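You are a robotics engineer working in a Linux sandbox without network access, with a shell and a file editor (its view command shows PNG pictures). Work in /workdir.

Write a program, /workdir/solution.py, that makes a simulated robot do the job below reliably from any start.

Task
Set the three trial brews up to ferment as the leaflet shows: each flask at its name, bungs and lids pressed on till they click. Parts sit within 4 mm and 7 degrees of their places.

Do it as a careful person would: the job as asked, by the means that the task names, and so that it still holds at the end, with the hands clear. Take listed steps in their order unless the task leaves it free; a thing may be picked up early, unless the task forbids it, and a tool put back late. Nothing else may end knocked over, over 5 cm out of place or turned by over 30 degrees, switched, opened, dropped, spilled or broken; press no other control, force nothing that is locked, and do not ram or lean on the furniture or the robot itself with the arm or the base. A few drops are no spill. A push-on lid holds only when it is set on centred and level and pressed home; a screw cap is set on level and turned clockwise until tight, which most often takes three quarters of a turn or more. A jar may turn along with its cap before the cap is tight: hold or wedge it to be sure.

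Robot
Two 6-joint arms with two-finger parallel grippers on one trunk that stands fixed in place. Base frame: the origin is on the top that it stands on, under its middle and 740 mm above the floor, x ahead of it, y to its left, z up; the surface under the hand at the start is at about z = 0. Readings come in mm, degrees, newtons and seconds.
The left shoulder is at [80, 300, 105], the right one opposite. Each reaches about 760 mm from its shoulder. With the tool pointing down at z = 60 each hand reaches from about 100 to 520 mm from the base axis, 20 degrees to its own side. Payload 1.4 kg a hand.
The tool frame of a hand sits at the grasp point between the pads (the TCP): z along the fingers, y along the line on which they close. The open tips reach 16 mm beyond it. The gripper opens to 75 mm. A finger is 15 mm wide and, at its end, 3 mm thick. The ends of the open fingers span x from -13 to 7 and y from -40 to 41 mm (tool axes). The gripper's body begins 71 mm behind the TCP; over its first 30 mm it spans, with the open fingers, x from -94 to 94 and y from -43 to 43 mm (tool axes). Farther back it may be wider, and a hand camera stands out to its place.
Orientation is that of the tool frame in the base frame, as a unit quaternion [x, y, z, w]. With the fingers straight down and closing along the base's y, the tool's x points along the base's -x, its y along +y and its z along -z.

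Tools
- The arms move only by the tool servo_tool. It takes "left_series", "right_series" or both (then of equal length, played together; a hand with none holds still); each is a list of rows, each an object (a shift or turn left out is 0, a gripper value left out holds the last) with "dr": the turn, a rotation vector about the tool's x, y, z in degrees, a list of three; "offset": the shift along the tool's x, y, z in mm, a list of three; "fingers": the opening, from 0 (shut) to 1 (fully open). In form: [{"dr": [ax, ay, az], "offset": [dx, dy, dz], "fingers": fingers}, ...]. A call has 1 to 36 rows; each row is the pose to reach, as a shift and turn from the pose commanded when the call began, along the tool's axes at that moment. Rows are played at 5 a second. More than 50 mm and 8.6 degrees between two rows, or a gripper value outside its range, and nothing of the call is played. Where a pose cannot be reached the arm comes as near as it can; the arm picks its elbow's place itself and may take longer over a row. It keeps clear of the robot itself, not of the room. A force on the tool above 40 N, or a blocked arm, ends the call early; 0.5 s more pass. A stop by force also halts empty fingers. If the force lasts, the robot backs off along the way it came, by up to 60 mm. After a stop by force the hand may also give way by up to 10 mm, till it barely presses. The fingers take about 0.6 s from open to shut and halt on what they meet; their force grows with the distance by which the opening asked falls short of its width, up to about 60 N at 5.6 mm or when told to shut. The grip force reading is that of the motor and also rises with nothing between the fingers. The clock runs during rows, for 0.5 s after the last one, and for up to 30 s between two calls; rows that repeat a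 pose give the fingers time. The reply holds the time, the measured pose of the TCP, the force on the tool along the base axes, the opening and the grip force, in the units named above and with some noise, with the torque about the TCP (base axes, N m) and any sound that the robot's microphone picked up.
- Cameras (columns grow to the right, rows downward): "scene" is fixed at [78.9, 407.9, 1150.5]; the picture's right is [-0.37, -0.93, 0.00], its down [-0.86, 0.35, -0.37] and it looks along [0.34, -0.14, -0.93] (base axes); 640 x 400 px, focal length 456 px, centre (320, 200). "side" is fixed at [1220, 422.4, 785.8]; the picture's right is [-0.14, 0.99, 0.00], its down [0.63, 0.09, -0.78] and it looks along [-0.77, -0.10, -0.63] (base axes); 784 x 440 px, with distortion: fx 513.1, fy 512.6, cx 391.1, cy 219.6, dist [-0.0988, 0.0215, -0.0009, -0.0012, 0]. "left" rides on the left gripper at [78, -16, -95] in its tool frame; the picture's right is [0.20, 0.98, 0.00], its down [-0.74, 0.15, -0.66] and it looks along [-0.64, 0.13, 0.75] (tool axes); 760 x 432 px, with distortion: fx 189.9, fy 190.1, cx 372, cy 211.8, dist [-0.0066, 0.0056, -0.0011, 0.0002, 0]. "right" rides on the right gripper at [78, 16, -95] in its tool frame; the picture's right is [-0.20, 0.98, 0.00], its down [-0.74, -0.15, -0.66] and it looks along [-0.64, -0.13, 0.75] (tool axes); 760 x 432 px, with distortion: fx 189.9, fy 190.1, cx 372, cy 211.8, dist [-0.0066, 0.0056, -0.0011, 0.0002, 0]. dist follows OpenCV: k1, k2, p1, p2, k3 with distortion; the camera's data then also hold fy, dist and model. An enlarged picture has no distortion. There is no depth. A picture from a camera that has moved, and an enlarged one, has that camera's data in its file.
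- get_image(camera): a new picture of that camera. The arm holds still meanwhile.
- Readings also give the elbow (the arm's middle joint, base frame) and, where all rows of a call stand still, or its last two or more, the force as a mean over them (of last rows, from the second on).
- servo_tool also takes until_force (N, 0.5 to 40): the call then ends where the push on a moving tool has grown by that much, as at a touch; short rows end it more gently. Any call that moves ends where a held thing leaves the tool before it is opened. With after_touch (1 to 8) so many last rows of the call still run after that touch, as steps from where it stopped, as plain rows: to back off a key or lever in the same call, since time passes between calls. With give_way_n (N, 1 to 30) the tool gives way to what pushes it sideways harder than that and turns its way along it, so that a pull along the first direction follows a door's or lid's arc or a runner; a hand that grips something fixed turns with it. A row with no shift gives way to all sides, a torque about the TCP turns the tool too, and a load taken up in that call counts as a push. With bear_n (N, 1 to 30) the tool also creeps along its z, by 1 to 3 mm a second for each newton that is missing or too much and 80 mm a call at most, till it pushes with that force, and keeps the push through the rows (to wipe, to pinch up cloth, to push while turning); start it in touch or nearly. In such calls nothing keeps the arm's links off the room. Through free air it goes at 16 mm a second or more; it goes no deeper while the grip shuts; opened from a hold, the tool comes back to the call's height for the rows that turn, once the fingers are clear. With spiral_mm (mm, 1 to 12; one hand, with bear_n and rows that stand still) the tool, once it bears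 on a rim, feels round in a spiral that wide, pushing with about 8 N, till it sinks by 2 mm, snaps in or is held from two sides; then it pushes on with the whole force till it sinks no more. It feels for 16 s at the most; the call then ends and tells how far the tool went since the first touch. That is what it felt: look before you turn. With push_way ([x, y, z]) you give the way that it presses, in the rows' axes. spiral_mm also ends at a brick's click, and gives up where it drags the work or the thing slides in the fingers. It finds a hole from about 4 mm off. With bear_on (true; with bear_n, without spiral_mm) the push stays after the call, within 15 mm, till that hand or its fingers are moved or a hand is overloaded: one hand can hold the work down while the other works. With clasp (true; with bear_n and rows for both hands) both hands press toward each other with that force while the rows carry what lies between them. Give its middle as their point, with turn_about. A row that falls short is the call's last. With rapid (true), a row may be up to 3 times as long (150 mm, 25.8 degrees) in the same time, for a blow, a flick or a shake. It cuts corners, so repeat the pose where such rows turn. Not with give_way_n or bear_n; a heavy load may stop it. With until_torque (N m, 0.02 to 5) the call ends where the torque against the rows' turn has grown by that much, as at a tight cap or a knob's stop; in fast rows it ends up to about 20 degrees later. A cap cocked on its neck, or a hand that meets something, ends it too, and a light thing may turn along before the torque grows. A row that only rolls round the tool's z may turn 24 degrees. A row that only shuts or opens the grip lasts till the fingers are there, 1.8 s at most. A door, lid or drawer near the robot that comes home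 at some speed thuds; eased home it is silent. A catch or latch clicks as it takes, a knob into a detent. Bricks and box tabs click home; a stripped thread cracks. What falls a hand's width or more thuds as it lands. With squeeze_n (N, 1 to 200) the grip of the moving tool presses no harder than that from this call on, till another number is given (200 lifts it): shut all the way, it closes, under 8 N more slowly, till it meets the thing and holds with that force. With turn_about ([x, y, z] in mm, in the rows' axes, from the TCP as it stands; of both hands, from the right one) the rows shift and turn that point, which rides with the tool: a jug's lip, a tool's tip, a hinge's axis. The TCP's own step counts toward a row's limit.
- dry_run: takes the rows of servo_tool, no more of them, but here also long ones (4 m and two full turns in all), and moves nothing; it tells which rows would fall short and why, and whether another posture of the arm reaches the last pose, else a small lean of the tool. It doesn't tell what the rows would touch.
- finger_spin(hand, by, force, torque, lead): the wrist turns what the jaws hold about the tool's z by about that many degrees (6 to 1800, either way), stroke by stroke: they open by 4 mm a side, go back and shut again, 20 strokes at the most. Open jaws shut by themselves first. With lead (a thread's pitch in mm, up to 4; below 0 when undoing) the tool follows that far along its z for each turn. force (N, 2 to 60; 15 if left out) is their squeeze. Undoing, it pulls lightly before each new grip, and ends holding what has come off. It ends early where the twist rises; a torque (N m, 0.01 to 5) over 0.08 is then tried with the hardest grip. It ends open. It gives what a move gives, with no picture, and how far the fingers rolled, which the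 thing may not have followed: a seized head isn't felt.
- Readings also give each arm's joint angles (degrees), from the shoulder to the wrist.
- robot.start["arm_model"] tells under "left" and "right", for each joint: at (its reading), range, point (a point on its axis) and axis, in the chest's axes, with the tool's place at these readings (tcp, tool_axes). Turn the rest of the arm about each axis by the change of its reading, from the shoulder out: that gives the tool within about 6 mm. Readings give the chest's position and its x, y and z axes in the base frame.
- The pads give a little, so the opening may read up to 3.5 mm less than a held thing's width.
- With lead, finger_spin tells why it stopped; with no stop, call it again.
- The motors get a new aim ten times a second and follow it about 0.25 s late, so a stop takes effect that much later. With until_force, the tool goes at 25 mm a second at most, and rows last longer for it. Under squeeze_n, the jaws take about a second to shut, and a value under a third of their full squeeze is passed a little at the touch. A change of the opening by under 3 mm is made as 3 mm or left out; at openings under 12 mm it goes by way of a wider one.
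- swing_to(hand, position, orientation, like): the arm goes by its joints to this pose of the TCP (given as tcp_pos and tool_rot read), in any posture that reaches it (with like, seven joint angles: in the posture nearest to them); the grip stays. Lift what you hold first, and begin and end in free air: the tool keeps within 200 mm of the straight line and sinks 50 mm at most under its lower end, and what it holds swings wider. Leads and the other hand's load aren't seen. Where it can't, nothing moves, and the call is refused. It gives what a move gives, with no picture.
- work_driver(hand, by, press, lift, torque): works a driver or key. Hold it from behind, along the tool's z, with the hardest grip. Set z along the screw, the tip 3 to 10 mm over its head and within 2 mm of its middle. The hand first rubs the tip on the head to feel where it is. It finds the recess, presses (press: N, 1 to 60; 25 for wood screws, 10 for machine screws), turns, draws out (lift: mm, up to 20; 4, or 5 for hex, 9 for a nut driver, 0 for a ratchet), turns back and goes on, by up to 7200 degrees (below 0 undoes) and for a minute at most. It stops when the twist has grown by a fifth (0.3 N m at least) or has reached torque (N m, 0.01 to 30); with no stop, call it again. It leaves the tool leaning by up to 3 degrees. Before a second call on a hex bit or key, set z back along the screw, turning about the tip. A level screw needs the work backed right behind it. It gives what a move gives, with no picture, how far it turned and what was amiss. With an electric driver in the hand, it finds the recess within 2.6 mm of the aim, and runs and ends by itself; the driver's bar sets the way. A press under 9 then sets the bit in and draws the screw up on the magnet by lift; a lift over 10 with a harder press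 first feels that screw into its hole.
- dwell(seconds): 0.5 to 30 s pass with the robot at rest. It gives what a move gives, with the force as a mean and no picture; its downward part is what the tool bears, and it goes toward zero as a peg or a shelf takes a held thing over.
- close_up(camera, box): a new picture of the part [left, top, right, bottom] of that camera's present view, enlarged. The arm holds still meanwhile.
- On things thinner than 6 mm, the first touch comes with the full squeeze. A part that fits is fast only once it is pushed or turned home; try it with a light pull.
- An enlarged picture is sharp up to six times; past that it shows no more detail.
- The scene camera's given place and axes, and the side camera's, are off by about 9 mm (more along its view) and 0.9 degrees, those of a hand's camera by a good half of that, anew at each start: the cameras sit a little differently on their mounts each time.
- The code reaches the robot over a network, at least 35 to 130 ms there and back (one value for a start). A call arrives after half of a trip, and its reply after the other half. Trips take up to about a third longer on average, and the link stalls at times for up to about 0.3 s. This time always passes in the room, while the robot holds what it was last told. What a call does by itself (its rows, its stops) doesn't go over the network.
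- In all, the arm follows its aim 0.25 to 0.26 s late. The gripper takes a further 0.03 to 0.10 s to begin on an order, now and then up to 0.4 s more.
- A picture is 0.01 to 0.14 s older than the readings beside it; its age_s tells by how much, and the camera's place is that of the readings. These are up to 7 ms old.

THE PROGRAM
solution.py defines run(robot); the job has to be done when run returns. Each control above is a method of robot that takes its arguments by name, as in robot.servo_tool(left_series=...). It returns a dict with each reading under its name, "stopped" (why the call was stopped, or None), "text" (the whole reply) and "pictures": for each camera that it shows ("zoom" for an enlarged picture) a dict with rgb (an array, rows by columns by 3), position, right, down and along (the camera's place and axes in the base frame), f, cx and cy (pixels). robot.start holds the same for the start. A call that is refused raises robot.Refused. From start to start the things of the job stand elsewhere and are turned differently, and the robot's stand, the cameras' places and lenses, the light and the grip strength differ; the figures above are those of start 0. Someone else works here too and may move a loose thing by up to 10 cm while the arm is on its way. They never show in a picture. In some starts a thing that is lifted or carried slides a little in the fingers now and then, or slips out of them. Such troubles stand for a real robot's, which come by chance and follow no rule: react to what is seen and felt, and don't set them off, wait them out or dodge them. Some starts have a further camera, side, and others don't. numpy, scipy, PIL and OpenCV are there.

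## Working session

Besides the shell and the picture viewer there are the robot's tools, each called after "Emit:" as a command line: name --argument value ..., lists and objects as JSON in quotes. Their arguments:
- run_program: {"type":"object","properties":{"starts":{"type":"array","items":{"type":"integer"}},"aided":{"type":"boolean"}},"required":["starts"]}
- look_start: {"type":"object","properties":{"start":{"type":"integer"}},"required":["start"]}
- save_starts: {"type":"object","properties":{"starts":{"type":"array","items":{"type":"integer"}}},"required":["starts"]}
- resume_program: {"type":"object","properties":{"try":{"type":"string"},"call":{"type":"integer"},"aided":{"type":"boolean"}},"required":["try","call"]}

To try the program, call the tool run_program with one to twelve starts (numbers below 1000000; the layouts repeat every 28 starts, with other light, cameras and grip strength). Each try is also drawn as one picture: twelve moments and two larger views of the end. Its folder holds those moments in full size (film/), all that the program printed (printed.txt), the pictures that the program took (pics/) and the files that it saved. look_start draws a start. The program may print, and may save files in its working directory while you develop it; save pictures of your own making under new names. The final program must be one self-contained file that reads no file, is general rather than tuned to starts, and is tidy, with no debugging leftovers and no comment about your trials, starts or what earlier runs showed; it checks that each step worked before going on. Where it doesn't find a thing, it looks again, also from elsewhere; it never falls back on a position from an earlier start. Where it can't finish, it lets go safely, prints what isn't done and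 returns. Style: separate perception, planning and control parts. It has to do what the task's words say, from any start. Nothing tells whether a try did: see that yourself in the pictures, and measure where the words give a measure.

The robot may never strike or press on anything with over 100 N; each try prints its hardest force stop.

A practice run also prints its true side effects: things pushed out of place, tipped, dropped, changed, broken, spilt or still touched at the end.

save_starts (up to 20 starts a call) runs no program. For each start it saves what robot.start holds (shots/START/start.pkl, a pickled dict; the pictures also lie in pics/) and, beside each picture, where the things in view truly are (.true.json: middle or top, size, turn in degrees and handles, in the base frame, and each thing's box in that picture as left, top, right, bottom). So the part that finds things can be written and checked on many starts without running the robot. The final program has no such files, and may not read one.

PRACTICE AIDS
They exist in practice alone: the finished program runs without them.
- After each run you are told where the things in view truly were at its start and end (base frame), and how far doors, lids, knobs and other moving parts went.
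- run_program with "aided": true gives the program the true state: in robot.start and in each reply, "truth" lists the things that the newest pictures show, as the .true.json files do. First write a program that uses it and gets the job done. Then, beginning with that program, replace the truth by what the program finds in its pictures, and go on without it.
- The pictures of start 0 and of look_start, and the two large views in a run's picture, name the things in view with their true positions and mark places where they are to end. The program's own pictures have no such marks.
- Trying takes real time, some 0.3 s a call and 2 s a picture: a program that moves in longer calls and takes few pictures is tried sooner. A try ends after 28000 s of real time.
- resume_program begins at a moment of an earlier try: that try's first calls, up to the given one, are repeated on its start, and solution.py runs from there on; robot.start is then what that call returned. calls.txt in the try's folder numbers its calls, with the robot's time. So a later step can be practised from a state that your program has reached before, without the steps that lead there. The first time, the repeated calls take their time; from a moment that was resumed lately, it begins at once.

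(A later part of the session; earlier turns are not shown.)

Emit:
run_program --starts '[252,253,254,255,256,257,258,259,260,261,262,266]'

```text
start 252: the program ran to its end; ended at 1050 s after 884 calls; force stops 0; side effects: none; picture: runs/090_start252/film.png
truly, at the start (base frame, mm): flask stand middle [441.0, 209.0, 12.0], turned -139.0 degrees; cider flask middle [576.0, 471.0, 78.0], turned -145.0 degrees; plum wine flask middle [725.0, 341.0, 78.0], turned -140.0 degrees; ginger beer flask middle [659.0, 579.0, 78.0], turned -106.0 degrees; catch jar middle [628.0, 212.0, 58.0], turned -134.0 degrees; airlock cup middle [347.0, -98.0, 52.0], turned -99.0 degrees; airlock float middle [253.0, 36.0, 15.0], turned -136.0 degrees; airlock cup middle [335.0, -167.0, 52.0], turned -99.0 degrees; airlock float middle [94.0, 69.0, 15.0], turned -147.0 degrees; blow-off tube middle [370.0, -248.0, 88.0], turned 173.0 degrees; bored bung middle [391.0, -5.0, 14.0], turned -153.0 degrees; bored bung middle [277.0, -21.0, 14.0], turned -101.0 degrees; bored bung middle [168.0, -124.0, 14.0], turned -133.0 degrees; airlock lid middle [141.0, -39.0, 6.0], turned -133.0 degrees; airlock lid middle [128.0, -183.0, 6.0], turned -140.0 degrees; airlock holder middle [335.0, -172.0, 35.0], turned -99.0 degrees
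truly, at the end (base frame, mm): flask stand middle [441.0, 209.0, 12.0], turned -139.0 degrees; cider flask middle [555.0, 302.0, 86.0], turned -172.0 degrees; plum wine flask middle [473.0, 231.0, 86.0], turned -161.0 degrees; ginger beer flask middle [396.0, 163.0, 86.0], turned -148.0 degrees; catch jar middle [326.0, 103.0, 66.0], turned -169.0 degrees; airlock cup middle [473.0, 231.0, 195.0], turned -44.0 degrees; airlock float middle [473.0, 232.0, 203.0], turned -103.0 degrees; airlock cup middle [554.0, 302.0, 195.0], turned -39.0 degrees; airlock float middle [554.0, 301.0, 203.0], turned -24.0 degrees; blow-off tube middle [363.0, 136.0, 142.0], turned -140.0 degrees; bored bung middle [555.0, 302.0, 161.0], turned -172.0 degrees; bored bung middle [396.0, 163.0, 162.0], turned -58.0 degrees; bored bung middle [473.0, 231.0, 161.0], turned -71.0 degrees; airlock lid middle [473.0, 231.0, 235.0], turned -62.0 degrees; airlock lid middle [554.0, 302.0, 235.0], turned 5.0 degrees; airlock holder middle [333.0, -168.0, 35.0], turned -100.0 degrees
own ci -0.9,-0.4 pl 2.0,-1.1 gi -1.3,-1.0 wa 1.8,-1.3
placed 14 calls 884 sim 1050 real 1822 wait 1678 ["460 confirm: the bung doesn't sit as it should"]

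start 253: the program ran to its end; ended at 972 s after 778 calls; force stops 0; side effects: none; picture: runs/090_start253/film.png
truly, at the start (base frame, mm): flask stand middle [235.0, 326.0, 12.0], turned -88.0 degrees; cider flask middle [120.0, 626.0, 78.0], turned -104.0 degrees; plum wine flask middle [316.0, 729.0, 78.0], turned -102.0 degrees; ginger beer flask middle [162.0, 760.0, 78.0], turned -121.0 degrees; catch jar middle [264.0, 616.0, 58.0], turned -59.0 degrees; airlock cup middle [451.0, 165.0, 52.0], turned -95.0 degrees; airlock float middle [83.0, 119.0, 15.0], turned -122.0 degrees; airlock cup middle [444.0, 95.0, 52.0], turned -95.0 degrees; airlock float middle [193.0, 58.0, 15.0], turned -62.0 degrees; blow-off tube middle [484.0, 16.0, 88.0], turned 175.0 degrees; bored bung middle [338.0, 67.0, 14.0], turned -100.0 degrees; bored bung middle [259.0, 32.0, 14.0], turned -93.0 degrees; bored bung middle [131.0, 48.0, 14.0], turned -55.0 degrees; airlock lid middle [117.0, -46.0, 6.0], turned -103.0 degrees; airlock lid middle [127.0, -108.0, 6.0], turned -90.0 degrees; leaflet middle [573.0, 441.0, 133.0], turned -102.0 degrees
truly, at the end (base frame, mm): flask stand middle [235.0, 326.0, 12.0], turned -88.0 degrees; cider flask middle [234.0, 471.0, 86.0], turned -158.0 degrees; plum wine flask middle [238.0, 365.0, 86.0], turned -110.0 degrees; ginger beer flask middle [242.0, 263.0, 86.0], turned 143.0 degrees; catch jar middle [247.0, 170.0, 66.0], turned -147.0 degrees; airlock cup middle [239.0, 365.0, 195.0], turned -27.0 degrees; airlock float middle [236.0, 472.0, 203.0], turned 55.0 degrees; airlock cup middle [234.0, 471.0, 195.0], turned 3.0 degrees; blow-off tube middle [244.0, 220.0, 142.0], turned -87.0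 degrees; bored bung middle [238.0, 365.0, 161.0], turned -20.0 degrees; bored bung middle [242.0, 263.0, 161.0], turned -37.0 degrees; bored bung middle [234.0, 471.0, 161.0], turned 22.0 degrees; airlock lid middle [234.0, 471.0, 235.0], turned 68.0 degrees; airlock lid middle [239.0, 365.0, 235.0], turned 17.0 degrees; pressing plate middle [219.0, -787.0, 20.0], turned -90.0 degrees
own ci 0.8,-1.4 pl 0.8,-1.0 gi -1.4,-0.6 wa 1.9,0.0
placed 14 calls 778 sim 972 real 1745 wait 1614 []

start 254: the program ran to its end; ended at 829 s after 707 calls; force stops 0; side effects: none; picture: runs/090_start254/film.png
truly, at the start (base frame, mm): flask stand middle [392.0, 202.0, 12.0], turned -135.0 degrees; cider flask middle [569.0, 505.0, 78.0], turned -140.0 degrees; plum wine flask middle [618.0, 350.0, 78.0], turned -146.0 degrees; ginger beer flask middle [792.0, 460.0, 78.0], turned -136.0 degrees; catch jar middle [689.0, 287.0, 58.0], turned -168.0 degrees; airlock cup middle [447.0, 1.0, 52.0], turned -137.0 degrees; airlock float middle [146.0, 145.0, 15.0], turned -132.0 degrees; airlock cup middle [396.0, -47.0, 52.0], turned -137.0 degrees; airlock float middle [228.0, 41.0, 15.0], turned -167.0 degrees; blow-off tube middle [373.0, -132.0, 88.0], turned 133.0 degrees; bored bung middle [324.0, -2.0, 14.0], turned -121.0 degrees; bored bung middle [261.0, -31.0, 14.0], turned -108.0 degrees; bored bung middle [251.0, -125.0, 14.0], turned -136.0 degrees; airlock lid middle [134.0, -84.0, 6.0], turned -131.0 degrees; airlock lid middle [73.0, -142.0, 6.0], turned -157.0 degrees; airlock holder middle [392.0, -50.0, 35.0], turned -137.0 degrees
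truly, at the end (base frame, mm): flask stand middle [392.0, 202.0, 12.0], turned -135.0 degrees; cider flask middle [497.0, 300.0, 86.0], turned -159.0 degrees; plum wine flask middle [422.0, 226.0, 86.0], turned 172.0 degrees; ginger beer flask middle [348.0, 153.0, 86.0], turned 153.0 degrees; catch jar middle [284.0, 89.0, 66.0], turned 91.0 degrees; airlock cup middle [422.0, 226.0, 195.0], turned -46.0 degrees; airlock float middle [423.0, 227.0, 203.0], turned -4.0 degrees; airlock cup middle [497.0, 300.0, 195.0], turned -22.0 degrees; airlock float middle [499.0, 299.0, 203.0], turned 156.0 degrees; blow-off tube middle [318.0, 123.0, 141.0], turned -136.0 degrees; bored bung middle [497.0, 300.0, 161.0], turned -69.0 degrees; bored bung middle [348.0, 153.0, 161.0], turned -117.0 degrees; bored bung middle [422.0, 226.0, 161.0], turned -98.0 degrees; airlock lid middle [422.0, 226.0, 235.0], turned -57.0 degrees; airlock lid middle [497.0, 300.0, 235.0], turned -52.0 degrees
own ci 1.1,-1.2 pl 1.5,-1.5 gi -0.3,-1.7 wa 1.8,-0.8
placed 14 calls 707 sim 829 real 1530 wait 1397 []

start 255: the program ran to its end; ended at 1002 s after 827 calls; force stops 0; side effects: none; picture: runs/090_start255/film.png
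truly, at the start (base frame, mm): flask stand middle [403.0, 304.0, 12.0], turned -132.0 degrees; cider flask middle [598.0, 512.0, 78.0], turned -131.0 degrees; plum wine flask middle [778.0, 423.0, 78.0], turned -121.0 degrees; ginger beer flask middle [702.0, 560.0, 78.0], turned -157.0 degrees; catch jar middle [603.0, 233.0, 58.0], turned -141.0 degrees; airlock cup middle [389.0, 55.0, 52.0], turned -125.0 degrees; airlock float middle [188.0, 180.0, 15.0], turned -149.0 degrees; airlock cup middle [349.0, -3.0, 52.0], turned -125.0 degrees; airlock float middle [131.0, 245.0, 15.0], turned -123.0 degrees; blow-off tube middle [345.0, -91.0, 88.0], turned 145.0 degrees; bored bung middle [255.0, 80.0, 14.0], turned -149.0 degrees; bored bung middle [205.0, 19.0, 14.0], turned -136.0 degrees; bored bung middle [118.0, -38.0, 14.0], turned -137.0 degrees; airlock lid middle [58.0, 96.0, 6.0], turned -126.0 degrees; airlock lid middle [126.0, 59.0, 6.0], turned -144.0 degrees; airlock holder middle [346.0, -7.0, 35.0], turned -125.0 degrees
truly, at the end (base frame, mm): flask stand middle [403.0, 304.0, 12.0], turned -132.0 degrees; cider flask middle [505.0, 409.0, 86.0], turned -128.0 degrees; plum wine flask middle [432.0, 329.0, 86.0], turned -144.0 degrees; ginger beer flask middle [361.0, 252.0, 86.0], turned 166.0 degrees; catch jar middle [301.0, 185.0, 66.0], turned -157.0 degrees; airlock cup middle [505.0, 410.0, 195.0], turned -75.0 degrees; airlock float middle [433.0, 328.0, 203.0], turned -90.0 degrees; airlock cup middle [431.0, 329.0, 195.0], turned 1.0 degrees; airlock float middle [506.0, 411.0, 203.0], turned -130.0 degrees; blow-off tube middle [333.0, 221.0, 140.0], turned -133.0 degrees; bored bung middle [361.0, 252.0, 161.0], turned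 -104.0 degrees; bored bung middle [432.0, 329.0, 161.0], turned -54.0 degrees; bored bung middle [505.0, 409.0, 161.0], turned -38.0 degrees; airlock lid middle [505.0, 410.0, 235.0], turned 56.0 degrees; airlock lid middle [431.0, 329.0, 235.0], turned -94.0 degrees; airlock holder middle [391.0, 25.0, 35.0], turned -164.0 degrees
own ci 0.1,-1.0 pl 0.5,0.4 gi -1.2,1.5 wa 1.8,-0.9
placed 14 calls 827 sim 1002 real 1806 wait 1648 ["556 take: the float isn't where it was", "787 glide: the arm can't reach there"]

start 256: the program ran to its end; ended at 861 s after 748 calls; force stops 0; side effects: none; picture: runs/090_start256/film.png
truly, at the start (base frame, mm): flask stand middle [422.0, 279.0, 12.0], turned -139.0 degrees; cider flask middle [503.0, 597.0, 78.0], turned -121.0 degrees; plum wine flask middle [802.0, 369.0, 78.0], turned -110.0 degrees; ginger beer flask middle [646.0, 568.0, 78.0], turned -148.0 degrees; catch jar middle [688.0, 423.0, 58.0], turned -167.0 degrees; airlock cup middle [388.0, -49.0, 52.0], turned -163.0 degrees; airlock float middle [234.0, 262.0, 15.0], turned -157.0 degrees; airlock cup middle [322.0, -69.0, 52.0], turned -163.0 degrees; airlock float middle [174.0, 46.0, 15.0], turned -134.0 degrees; blow-off tube middle [264.0, -137.0, 88.0], turned 107.0 degrees; bored bung middle [396.0, 78.0, 14.0], turned -165.0 degrees; bored bung middle [257.0, 73.0, 14.0], turned -105.0 degrees; bored bung middle [142.0, -4.0, 14.0], turned -130.0 degrees; airlock lid middle [104.0, 110.0, 6.0], turned -133.0 degrees; airlock lid middle [-7.0, 102.0, 6.0], turned -146.0 degrees; airlock holder middle [317.0, -71.0, 35.0], turned -163.0 degrees
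truly, at the end (base frame, mm): flask stand middle [422.0, 278.0, 12.0], turned -139.0 degrees; cider flask middle [533.0, 370.0, 86.0], turned -140.0 degrees; plum wine flask middle [453.0, 301.0, 86.0], turned -127.0 degrees; ginger beer flask middle [375.0, 232.0, 86.0], turned -168.0 degrees; catch jar middle [308.0, 171.0, 66.0], turned 157.0 degrees; airlock cup middle [453.0, 301.0, 195.0], turned -44.0 degrees; airlock float middle [534.0, 370.0, 203.0], turned -80.0 degrees; airlock cup middle [533.0, 370.0, 195.0], turned -103.0 degrees; airlock float middle [452.0, 299.0, 203.0], turned -76.0 degrees; blow-off tube middle [343.0, 204.0, 141.0], turned -138.0 degrees; bored bung middle [533.0, 370.0, 161.0], turned -140.0 degrees; bored bung middle [375.0, 232.0, 161.0], turned -78.0 degrees; bored bung middle [453.0, 301.0, 161.0], turned -37.0 degrees; airlock lid middle [533.0, 370.0, 235.0], turned -6.0 degrees; airlock lid middle [453.0, 301.0, 235.0], turned -64.0 degrees; airlock holder middle [316.0, -69.0, 35.0], turned -163.0 degrees
own ci 0.3,-1.3 pl 0.6,-1.3 gi -0.1,-1.3 wa 2.0,-0.1
placed 14 calls 748 sim 861 real 1559 wait 1438 []

start 257: the program ran to its end; ended at 885 s after 778 calls; force stops 0; side effects: none; picture: runs/090_start257/film.png
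truly, at the start (base frame, mm): flask stand middle [396.0, 206.0, 12.0], turned -130.0 degrees; cider flask middle [571.0, 471.0, 78.0], turned -146.0 degrees; plum wine flask middle [724.0, 412.0, 78.0], turned -110.0 degrees; ginger beer flask middle [651.0, 568.0, 78.0], turned -127.0 degrees; catch jar middle [584.0, 229.0, 58.0], turned -140.0 degrees; airlock cup middle [339.0, -74.0, 52.0], turned -141.0 degrees; airlock float middle [173.0, 232.0, 15.0], turned -128.0 degrees; airlock cup middle [284.0, -117.0, 52.0], turned -141.0 degrees; airlock float middle [153.0, 147.0, 15.0], turned -101.0 degrees; blow-off tube middle [259.0, -198.0, 88.0], turned 134.0 degrees; bored bung middle [258.0, -22.0, 14.0], turned -147.0 degrees; bored bung middle [190.0, -42.0, 14.0], turned -135.0 degrees; bored bung middle [164.0, -107.0, 14.0], turned -155.0 degrees; airlock lid middle [55.0, 119.0, 6.0], turned -106.0 degrees; airlock lid middle [100.0, 48.0, 6.0], turned -96.0 degrees; airlock holder middle [280.0, -120.0, 35.0], turned -141.0 degrees
truly, at the end (base frame, mm): flask stand middle [396.0, 206.0, 12.0], turned -130.0 degrees; cider flask middle [491.0, 313.0, 86.0], turned -154.0 degrees; plum wine flask middle [426.0, 231.0, 86.0], turned -133.0 degrees; ginger beer flask middle [357.0, 151.0, 86.0], turned -176.0 degrees; catch jar middle [300.0, 82.0, 66.0], turned -169.0 degrees; airlock cup middle [425.0, 231.0, 195.0], turned -43.0 degrees; airlock float middle [493.0, 313.0, 203.0], turned -29.0 degrees; airlock cup middle [491.0, 313.0, 195.0], turned -74.0 degrees; airlock float middle [427.0, 230.0, 203.0], turned 15.0 degrees; blow-off tube middle [331.0, 119.0, 140.0], turned -130.0 degrees; bored bung middle [426.0, 231.0, 161.0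], turned -133.0 degrees; bored bung middle [491.0, 313.0, 161.0], turned -64.0 degrees; bored bung middle [357.0, 152.0, 161.0], turned -86.0 degrees; airlock lid middle [491.0, 313.0, 235.0], turned 71.0 degrees; airlock lid middle [425.0, 231.0, 235.0], turned 22.0 degrees; airlock holder middle [279.0, -118.0, 35.0], turned -142.0 degrees
own ci 1.8,-1.6 pl 1.5,1.0 gi 1.6,-1.0 wa 2.0,-0.7
placed 14 calls 778 sim 885 real 1570 wait 1439 []

start 258: the program ran to its end; ended at 1003 s after 847 calls; force stops 0; side effects: none; picture: runs/090_start258/film.png
truly, at the start (base frame, mm): flask stand middle [388.0, 223.0, 12.0], turned -129.0 degrees; cider flask middle [570.0, 479.0, 78.0], turned -140.0 degrees; plum wine flask middle [762.0, 350.0, 78.0], turned -162.0 degrees; ginger beer flask middle [743.0, 484.0, 78.0], turned -124.0 degrees; catch jar middle [633.0, 215.0, 58.0], turned -102.0 degrees; airlock cup middle [435.0, -10.0, 52.0], turned -135.0 degrees; airlock float middle [200.0, 205.0, 15.0], turned -121.0 degrees; airlock cup middle [386.0, -60.0, 52.0], turned -135.0 degrees; airlock float middle [214.0, 30.0, 15.0], turned -165.0 degrees; blow-off tube middle [367.0, -146.0, 88.0], turned 135.0 degrees; bored bung middle [261.0, -20.0, 14.0], turned -150.0 degrees; bored bung middle [230.0, -111.0, 14.0], turned -141.0 degrees; bored bung middle [145.0, -88.0, 14.0], turned -107.0 degrees; airlock lid middle [130.0, 35.0, 6.0], turned -153.0 degrees; airlock lid middle [56.0, 124.0, 6.0], turned -113.0 degrees; airlock holder middle [382.0, -63.0, 35.0], turned -135.0 degrees
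truly, at the end (base frame, mm): flask stand middle [388.0, 223.0, 12.0], turned -129.0 degrees; cider flask middle [484.0, 333.0, 86.0], turned -149.0 degrees; plum wine flask middle [418.0, 252.0, 86.0], turned 177.0 degrees; ginger beer flask middle [349.0, 169.0, 86.0], turned -135.0 degrees; catch jar middle [293.0, 99.0, 66.0], turned -125.0 degrees; airlock cup middle [417.0, 251.0, 195.0], turned -44.0 degrees; airlock float middle [486.0, 333.0, 203.0], turned -145.0 degrees; airlock cup middle [485.0, 333.0, 195.0], turned -42.0 degrees; airlock float middle [418.0, 251.0, 203.0], turned -120.0 degrees; blow-off tube middle [324.0, 136.0, 140.0], turned -129.0 degrees; bored bung middle [484.0, 333.0, 161.0], turned -149.0 degrees; bored bung middle [418.0, 252.0, 161.0], turned -93.0 degrees; bored bung middle [349.0, 169.0, 161.0], turned -45.0 degrees; airlock lid middle [417.0, 251.0, 235.0], turned -52.0 degrees; airlock lid middle [485.0, 333.0, 235.0], turned -147.0 degrees
own ci -0.6,-1.2 pl -0.3,-0.8 gi -1.6,0.6 wa 1.7,0.5
placed 14 calls 847 sim 1003 real 1808 wait 1674 []

start 259: the program ran to its end; ended at 935 s after 781 calls; force stops 0; side effects: none; picture: runs/090_start259/film.png
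truly, at the start (base frame, mm): flask stand middle [423.0, 269.0, 12.0], turned -139.0 degrees; cider flask middle [617.0, 469.0, 78.0], turned -120.0 degrees; plum wine flask middle [785.0, 401.0, 78.0], turned -116.0 degrees; ginger beer flask middle [745.0, 582.0, 78.0], turned -157.0 degrees; catch jar middle [675.0, 251.0, 58.0], turned -143.0 degrees; airlock cup middle [389.0, 19.0, 52.0], turned -113.0 degrees; airlock float middle [174.0, 215.0, 15.0], turned -165.0 degrees; airlock cup middle [362.0, -46.0, 52.0], turned -113.0 degrees; airlock float middle [149.0, 122.0, 15.0], turned -172.0 degrees; blow-off tube middle [377.0, -133.0, 88.0], turned 157.0 degrees; bored bung middle [290.0, 61.0, 14.0], turned -127.0 degrees; bored bung middle [206.0, -10.0, 14.0], turned -111.0 degrees; bored bung middle [164.0, -111.0, 14.0], turned -125.0 degrees; airlock lid middle [232.0, 111.0, 6.0], turned -114.0 degrees; airlock lid middle [156.0, 40.0, 6.0], turned -144.0 degrees; airlock holder middle [360.0, -50.0, 35.0], turned -113.0 degrees
truly, at the end (base frame, mm): flask stand middle [423.0, 269.0, 12.0], turned -139.0 degrees; cider flask middle [535.0, 359.0, 86.0], turned -134.0 degrees; plum wine flask middle [455.0, 290.0, 86.0], turned -133.0 degrees; ginger beer flask middle [377.0, 220.0, 86.0], turned 139.0 degrees; catch jar middle [308.0, 162.0, 66.0], turned -173.0 degrees; airlock cup middle [535.0, 359.0, 195.0], turned -65.0 degrees; airlock float middle [536.0, 360.0, 203.0], turned -56.0 degrees; airlock cup middle [455.0, 291.0, 195.0], turned -7.0 degrees; airlock float middle [456.0, 291.0, 203.0], turned -170.0 degrees; blow-off tube middle [345.0, 193.0, 140.0], turned -140.0 degrees; bored bung middle [535.0, 359.0, 161.0],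 turned -134.0 degrees; bored bung middle [455.0, 290.0, 161.0], turned -43.0 degrees; bored bung middle [377.0, 220.0, 161.0], turned -41.0 degrees; airlock lid middle [535.0, 359.0, 235.0], turned -106.0 degrees; airlock lid middle [455.0, 291.0, 235.0], turned -88.0 degrees; airlock holder middle [358.0, -45.0, 35.0], turned -114.0 degrees
own ci 1.2,-1.3 pl 0.3,-0.9 gi -1.5,0.4 wa 2.2,-0.6
placed 14 calls 781 sim 935 real 1628 wait 1506 []

start 260: the program ran to its end; ended at 1156 s after 1037 calls; force stops 0; side effects: none; picture: runs/090_start260/film.png
truly, at the start (base frame, mm): flask stand middle [424.0, 247.0, 12.0], turned -144.0 degrees; cider flask middle [610.0, 432.0, 78.0], turned -139.0 degrees; plum wine flask middle [736.0, 349.0, 78.0], turned -131.0 degrees; ginger beer flask middle [717.0, 500.0, 78.0], turned -138.0 degrees; catch jar middle [615.0, 239.0, 58.0], turned -108.0 degrees; airlock cup middle [424.0, -19.0, 52.0], turned -142.0 degrees; airlock float middle [291.0, 34.0, 15.0], turned -166.0 degrees; airlock cup middle [369.0, -63.0, 52.0], turned -142.0 degrees; airlock float middle [254.0, 67.0, 15.0], turned -126.0 degrees; blow-off tube middle [340.0, -147.0, 88.0], turned 129.0 degrees; bored bung middle [235.0, 10.0, 14.0], turned -148.0 degrees; bored bung middle [206.0, -117.0, 14.0], turned -153.0 degrees; bored bung middle [131.0, -87.0, 14.0], turned -140.0 degrees; airlock lid middle [61.0, 79.0, 6.0], turned -167.0 degrees; airlock lid middle [140.0, 24.0, 6.0], turned -168.0 degrees; airlock holder middle [365.0, -66.0, 35.0], turned -142.0 degrees
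truly, at the end (base frame, mm): flask stand middle [424.0, 247.0, 12.0], turned -144.0 degrees; cider flask middle [543.0, 326.0, 86.0], turned -157.0 degrees; plum wine flask middle [457.0, 266.0, 86.0], turned -175.0 degrees; ginger beer flask middle [372.0, 205.0, 86.0], turned -163.0 degrees; catch jar middle [299.0, 152.0, 66.0], turned -131.0 degrees; airlock cup middle [458.0, 266.0, 195.0], turned -45.0 degrees; airlock float middle [460.0, 267.0, 203.0], turned -146.0 degrees; airlock cup middle [543.0, 326.0, 195.0], turned -89.0 degrees; airlock float middle [543.0, 325.0, 203.0], turned -109.0 degrees; blow-off tube middle [338.0, 181.0, 140.0], turned -145.0 degrees; bored bung middle [543.0, 326.0, 161.0], turned -157.0 degrees; bored bung middle [457.0, 266.0, 161.0], turned -85.0 degrees; bored bung middle [372.0, 205.0, 161.0], turned -73.0 degrees; airlock lid middle [543.0, 326.0, 235.0], turned -20.0 degrees; airlock lid middle [458.0, 266.0, 235.0], turned -99.0 degrees; airlock holder middle [362.0, -61.0, 35.0], turned -144.0 degrees
own ci 0.3,0.6 pl 0.3,-0.9 gi -1.5,0.2 wa 1.8,-1.3
placed 14 calls 1037 sim 1156 real 2083 wait 1938 ['460 put: the bung catches on the way in', '581 put: the bung catches on the way in']

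start 261: the program ran to its end; ended at 1127 s after 893 calls; force stops 0; side effects: none; picture: runs/090_start261/film.png
truly, at the start (base frame, mm): flask stand middle [451.0, 250.0, 12.0], turned -146.0 degrees; cider flask middle [589.0, 533.0, 78.0], turned -108.0 degrees; plum wine flask middle [784.0, 385.0, 78.0], turned -134.0 degrees; ginger beer flask middle [732.0, 520.0, 78.0], turned -124.0 degrees; catch jar middle [652.0, 429.0, 58.0], turned -151.0 degrees; airlock cup middle [435.0, 26.0, 52.0], turned -128.0 degrees; airlock float middle [228.0, 206.0, 15.0], turned -133.0 degrees; airlock cup middle [392.0, -29.0, 52.0], turned -128.0 degrees; airlock float middle [135.0, 124.0, 15.0], turned -109.0 degrees; blow-off tube middle [383.0, -117.0, 88.0], turned 142.0 degrees; bored bung middle [279.0, 47.0, 14.0], turned -130.0 degrees; bored bung middle [232.0, -10.0, 14.0], turned -126.0 degrees; bored bung middle [194.0, -86.0, 14.0], turned -155.0 degrees; airlock lid middle [139.0, 34.0, 6.0], turned -121.0 degrees; airlock lid middle [68.0, 71.0, 6.0], turned -129.0 degrees; airlock holder middle [389.0, -33.0, 35.0], turned -128.0 degrees
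truly, at the end (base frame, mm): flask stand middle [451.0, 250.0, 12.0], turned -146.0 degrees; cider flask middle [573.0, 328.0, 86.0], turned -129.0 degrees; plum wine flask middle [486.0, 268.0, 86.0], turned -178.0 degrees; ginger beer flask middle [402.0, 210.0, 86.0], turned 177.0 degrees; catch jar middle [325.0, 158.0, 66.0], turned 168.0 degrees; airlock cup middle [572.0, 327.0, 195.0], turned -143.0 degrees; airlock float middle [486.0, 268.0, 203.0], turned -64.0 degrees; airlock cup middle [486.0, 268.0, 195.0], turned -18.0 degrees; airlock float middle [574.0, 328.0, 203.0], turned 18.0 degrees; blow-off tube middle [366.0, 186.0, 142.0], turned -146.0 degrees; bored bung middle [402.0, 210.0, 161.0], turned -93.0 degrees; bored bung middle [573.0, 328.0, 161.0], turned -129.0 degrees; bored bung middle [486.0, 268.0, 161.0], turned -88.0 degrees; airlock lid middle [486.0, 268.0, 235.0], turned -4.0 degrees; airlock lid middle [572.0, 327.0, 235.0], turned 8.0 degrees; airlock holder middle [388.0, -31.0, 35.0], turned -129.0 degrees
own ci 0.5,-1.5 pl 1.3,-1.2 gi -1.8,0.9 wa 1.9,0.4
placed 14 calls 893 sim 1127 real 1918 wait 1779 ["489 confirm: the bung doesn't sit as it should"]

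start 262: the program ran to its end; ended at 1081 s after 929 calls; force stops 0; side effects: none; picture: runs/090_start262/film.png
truly, at the start (base frame, mm): flask stand middle [447.0, 267.0, 12.0], turned -141.0 degrees; cider flask middle [602.0, 536.0, 78.0], turned -152.0 degrees; plum wine flask middle [788.0, 448.0, 78.0], turned -123.0 degrees; ginger beer flask middle [706.0, 610.0, 78.0], turned -119.0 degrees; catch jar middle [681.0, 297.0, 58.0], turned -144.0 degrees; airlock cup middle [395.0, -37.0, 52.0], turned -112.0 degrees; airlock float middle [269.0, 239.0, 15.0], turned -120.0 degrees; airlock cup middle [369.0, -102.0, 52.0], turned -112.0 degrees; airlock float middle [146.0, 87.0, 15.0], turned -115.0 degrees; blow-off tube middle [384.0, -189.0, 88.0], turned 158.0 degrees; bored bung middle [295.0, 68.0, 14.0], turned -104.0 degrees; bored bung middle [206.0, -18.0, 14.0], turned -132.0 degrees; bored bung middle [202.0, -98.0, 14.0], turned -141.0 degrees; airlock lid middle [126.0, 23.0, 6.0], turned -113.0 degrees; airlock lid middle [95.0, -62.0, 6.0], turned -121.0 degrees; airlock holder middle [367.0, -106.0, 35.0], turned -112.0 degrees
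truly, at the end (base frame, mm): flask stand middle [447.0, 267.0, 12.0], turned -141.0 degrees; cider flask middle [563.0, 352.0, 86.0], turned 173.0 degrees; plum wine flask middle [479.0, 288.0, 86.0], turned -176.0 degrees; ginger beer flask middle [401.0, 221.0, 86.0], turned -167.0 degrees; catch jar middle [330.0, 163.0, 66.0], turned -166.0 degrees; airlock cup middle [480.0, 288.0, 195.0], turned -46.0 degrees; airlock float middle [566.0, 353.0, 203.0], turned -60.0 degrees; airlock cup middle [563.0, 352.0, 195.0], turned -55.0 degrees; airlock float middle [480.0, 288.0, 203.0], turned -13.0 degrees; blow-off tube middle [368.0, 194.0, 141.0], turned -141.0 degrees; bored bung middle [563.0, 352.0, 161.0], turned -97.0 degrees; bored bung middle [401.0, 221.0, 161.0], turned -77.0 degrees; bored bung middle [479.0, 288.0, 161.0], turned -86.0 degrees; airlock lid middle [480.0, 288.0, 235.0], turned -5.0 degrees; airlock lid middle [563.0, 352.0, 235.0], turned 54.0 degrees; airlock holder middle [363.0, -100.0, 35.0], turned -114.0 degrees
own ci 0.9,-0.7 pl 1.2,-1.9 gi 0.3,-0.9 wa 1.9,-0.7
placed 14 calls 929 sim 1081 real 1863 wait 1708 ['422 put: the bung catches on the way in']

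start 266: the program ran to its end; ended at 1026 s after 808 calls; force stops 0; side effects: none; picture: runs/090_start266/film.png
truly, at the start (base frame, mm): flask stand middle [431.0, 266.0, 12.0], turned -135.0 degrees; cider flask middle [484.0, 526.0, 78.0], turned -112.0 degrees; plum wine flask middle [620.0, 511.0, 78.0], turned -125.0 degrees; ginger beer flask middle [793.0, 542.0, 78.0], turned -123.0 degrees; catch jar middle [682.0, 307.0, 58.0], turned -109.0 degrees; airlock cup middle [327.0, 6.0, 52.0], turned -140.0 degrees; airlock float middle [211.0, 236.0, 15.0], turned -132.0 degrees; airlock cup middle [274.0, -40.0, 52.0], turned -140.0 degrees; airlock float middle [202.0, 133.0, 15.0], turned -116.0 degrees; blow-off tube middle [247.0, -124.0, 88.0], turned 130.0 degrees; bored bung middle [235.0, 90.0, 14.0], turned -134.0 degrees; bored bung middle [172.0, 30.0, 14.0], turned -139.0 degrees; bored bung middle [135.0, -57.0, 14.0], turned -156.0 degrees; airlock lid middle [49.0, 113.0, 6.0], turned -121.0 degrees; airlock lid middle [125.0, 82.0, 6.0], turned -169.0 degrees; airlock holder middle [270.0, -43.0, 35.0], turned -140.0 degrees
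truly, at the end (base frame, mm): flask stand middle [431.0, 266.0, 12.0], turned -135.0 degrees; cider flask middle [536.0, 364.0, 86.0], turned -151.0 degrees; plum wine flask middle [462.0, 290.0, 86.0], turned -159.0 degrees; ginger beer flask middle [387.0, 216.0, 86.0], turned -175.0 degrees; catch jar middle [323.0, 153.0, 66.0], turned -137.0 degrees; airlock cup middle [536.0, 364.0, 195.0], turned -79.0 degrees; airlock float middle [538.0, 364.0, 203.0], turned -44.0 degrees; airlock cup middle [462.0, 291.0, 195.0], turned -1.0 degrees; airlock float middle [463.0, 291.0, 203.0], turned -103.0 degrees; blow-off tube middle [358.0, 187.0, 140.0], turned -135.0 degrees; bored bung middle [462.0, 290.0, 161.0], turned -69.0 degrees; bored bung middle [387.0, 216.0, 161.0], turned -85.0 degrees; bored bung middle [536.0, 364.0, 161.0], turned -61.0 degrees; airlock lid middle [536.0, 364.0, 235.0], turned 59.0 degrees; airlock lid middle [462.0, 291.0, 235.0], turned -57.0 degrees; airlock holder middle [269.0, -41.0, 35.0], turned -140.0 degrees
own ci -0.3,-0.7 pl 0.7,-0.9 gi -1.5,-0.1 wa 1.2,-0.9
placed 14 calls 808 sim 1026 real 1778 wait 1641 []
```

```bash
cd /workdir; awk '/place tube/,0' runs/090_start255/log.txt | cut -c1-150 | head -120; grep -n "holder" runs/090_start255/log.txt | cut -c1-140 | head -30
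```

```text
[755 t914] place tube:gi
 chose ('tube', 'ginger') 0.85 [310.2 -55.8]
 [755 t914] park R 1.22
 [755 t914] take L tube h-34/p25 on bung
  [757] round scene st tu wa 
  [759] round left ho tu 
  [761] round left ho tu 
  [762] left tube 71/76 at [70.7  0.   5.1] tilt 0.9
  [763] glide miss [ 4.1  4.5 -1.6] z 175.7
  [764] come_in miss [-2.1  0.5  1.1] z 169.0
  [765] left tube 81/81 at [70.7  0.   5.1] tilt 0.9
  [766] come_in miss [-0.3  0.5 -1.7] z 166.2
  [767] left tube 79/81 at [70.7 -0.   5.1] tilt 0.9
  [768] shut 7.8 37.6
  [769] left tube 81/82 at [ 82.6 122.3  79.6] tilt 1.5 w 7.8
  [770] glide miss [ 1.7  0.6 -6.2] z 177.9
  [771] left holder 58/58 at [349.5   2.7   0.1] tilt 0.1
  [772] left tube 86/86 at [ 82.5 122.3  79.9] tilt 0.4 w 7.8
  [773] glide miss [  3.4   4.1 -17.5] z 182.7
  [774] left holder 39/56 at [352.   10.2   0.1] tilt 0.1
  [775] left tube 85/85 at [ 82.4 122.2  80.3] tilt 1.4 w 7.8
  [776] glide miss [  6.2   4.6 -24.4] z 191.9
  [777] left holder NO 37/38 at [352.   10.2   0.1] tilt 0.1
  [778] left tube 78/80 at [ 82.2 120.8  83.3] tilt 1.4 w 7.8
  [779] glide miss [ 10.3   6.2 -35.9] z 196.7
  [780] left holder NO 29/36 at [352.   10.2   0.1] tilt 0.1
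  [781] left tube 78/80 at [ 82.2 118.4  86.8] tilt 2.4 w 7.8
  [782] glide miss [ 14.8   8.7 -41.8] z 209.8
  [783] left holder NO 7/11 at [352.   10.2   0.1] tilt 0.1
  [784] left tube 77/78 at [ 82.4 116.3  89.7] tilt 3.5 w 7.8
  [785] glide miss [ 18.8  11.  -44.7] z 217.2
  [786] left holder NO 11/13 at [352.   10.2   0.1] tilt 0.1
  [787] left tube 70/73 at [ 83.5 112.8  94.5] tilt 3.3 w 7.8
  FAIL glide the arm can't reach there
 [787 t951] recover the arm can't reach there
  [788] glide miss [ 19.6  14.6 -51.7] z 212.6
 [788 t954] put L on bung
  leaving 0.8 h47/p23
  [789] round scene st wa 
  [791] round left st ci wa li bu bu 
  slid False 60 75 35 53 75 34 33 58 36 33 52 37
  [793] left tube 45/77 off [  4.  -73.3  82.9] [ -4.6 -45.   85.9] tilt [1.8 2. ] w 7.8
  [795] round left st pl wa bu bu 
  [796] scene bung 70/69, water 70/73, tube 63/65 off [-5.9  1.3 86.6] [-4.6  2.2 85.4] tilt [-0.8  0.4] w 7.8
  [797] side water 82/83, tube NO 51/57 off [-5.9  1.3 86.6] [-4.6  2.2 85.4] tilt [-0.8  0.4] w 7.8
  [798] left bung 85/85, water 78/80, tube 79/80 off [-2.4  0.1 86.5] [-2.7  1.1 86.7] tilt [0.1 0.1] w 7.8
  [799] come_in miss [-1.5  0.7 -1.8] z 299.8
  [800] left bung 86/86, water 81/81, tube 80/80 off [-0.1  2.2 76. ] [-0.5  2.5 76.3] tilt [ 0.2 -0.3] w 7.8
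  [801] come_in miss [-0.7  1.8 -0. ] z 295.6
  [802] left bung 88/88, water 80/81, tube 76/76 off [ 0.6  1.7 71.7] [ 0.2  1.6 72.1] tilt [ 0.2 -0.1] w 7.8
  [803] come_in miss [-0.2 -2.   0.2] z 294.1
  [804] left bung 85/85, water 80/82, tube 79/79 off [-0.9 -1.2 70.5] [-0.9 -0.4 70.5] tilt [ 0.  -0.1] w 7.8
  [805] come_in miss [-0.   1.1  0.2] z 293.9
  [806] left bung 86/86, water 80/80, tube 76/76 off [ 1.6  1.2 70.6] [ 1.8  0.6 70.4] tilt [-0.1 -0. ] w 7.8
  [806 t973] _lower L on bung h47/p23
   [807] glide miss [ 0.1 -0.2 -0.6] z 282.0
   [808] left bung 86/86, water 83/83, tube 79/79 off [ 0.6 -0.3 58.4] [ 0.8 -0.3 58.2] tilt [-0.1  0.1] w 7.8
   [809] glide miss [0.4 0.3 0.1] z 271.2
   [810] left bung 86/86, water 86/86, tube 77/77 off [ 1.1 -0.4 47.7] [ 1.5 -0.3 47.4] tilt [-0.2  0.1] w 7.8
   [811] glide miss [ 0.1 -0.3 -0.2] z 259.4
   [812] left bung 83/84, water 85/86, tube 76/77 off [ 1.2 -0.5 35.9] [ 1.5 -0.5 35.7] tilt [-0.2  0.1] w 7.8
   [813] come_in miss [-0.7 -0.9 -0.4] z 250.2
   [814] left bung 84/84, water 88/88, tube 77/77 off [ 1.  -0.2 26.8] [ 1.3 -0.3 26.5] tilt [-0.2  0.1] w 7.8
   [815] glide miss [ 0.1 -0.3 -0.2] z 241.3
   [816] left bung 88/88, water 88/88, tube 74/75 off [ 1.6 -0.4 17.9] [ 1.9 -0.4 17.6] tilt [-0.2  0.1] w 7.8
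   [817] glide miss [ 0.9 -0.1  5.2] z 237.7
   [818] left bung 88/88, water 89/89, tube 75/75 off [ 2.8 -1.6 14.6] [ 4.  -2.6 13.5] tilt [-0.7  0.7] w 7.8
   [819] glide miss [ 0.5 -0.1  2.9] z 226.5
   [820] left bung 89/89, water 89/89, tube 78/78 off [ 3.1 -0.7  3.5] [ 4.3 -1.8  2.4] tilt [-0.7  0.5] w 7.8
   [821] bear 2.0 [328.2 226.8 223.9] F [1.4, -0.2, 0.2]
   [821] press 2.0 [328.2 226.8 223.9] F [1.4, -0.2, 0.2]
   [822] left bung 85/84, water 89/89, tube 81/82 off [ 3.  -0.4  0.4] [ 3.8 -0.3 -0.3] tilt [-0.4 -0.1] w 7.8
  [822 t992] _let_go L on bung h47/p23
   [823] bear 0.0 [328.1 226.9 223.2] F [-0.4, 0.7, 1.0]
 [824 t995] confirm L tube on bung
  [825] glide miss [ 0.6  1.7 -1.1] z 252.1
  [826] left bung 85/85, water 88/88, tube 73/76 at [-77.9  17.7 -95. ] tilt 4.6
== checkpoint 826 placed 14 real 1802 wait 1646
[826 t998] park L 1.22
[827 t1002] park R 1.22
6: [19] fit holder [342.  16.] (0.28, 74)
7: [19] fit holder [342.  16.] (0.46, 76)
481:  [473] left holder 89/89 at [344.5   5.    0.1] tilt 0.0
484:  [476] left holder 85/85 at [344.5   5.    0.1] tilt 0.0
530:  [516] left holder 80/80 at [344.5   5.3   0.1] tilt 0.0
533:  [519] left holder 80/80 at [344.5   5.3   0.1] tilt 0.0
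826:  [771] left holder 58/58 at [349.5   2.7   0.1] tilt 0.1
829:  [774] left holder 39/56 at [352.   10.2   0.1] tilt 0.1
832:  [777] left holder NO 37/38 at [352.   10.2   0.1] tilt 0.1
835:  [780] left holder NO 29/36 at [352.   10.2   0.1] tilt 0.1
838:  [783] left holder NO 7/11 at [352.   10.2   0.1] tilt 0.1
841:  [786] left holder NO 11/13 at [352.   10.2   0.1] tilt 0.1
```

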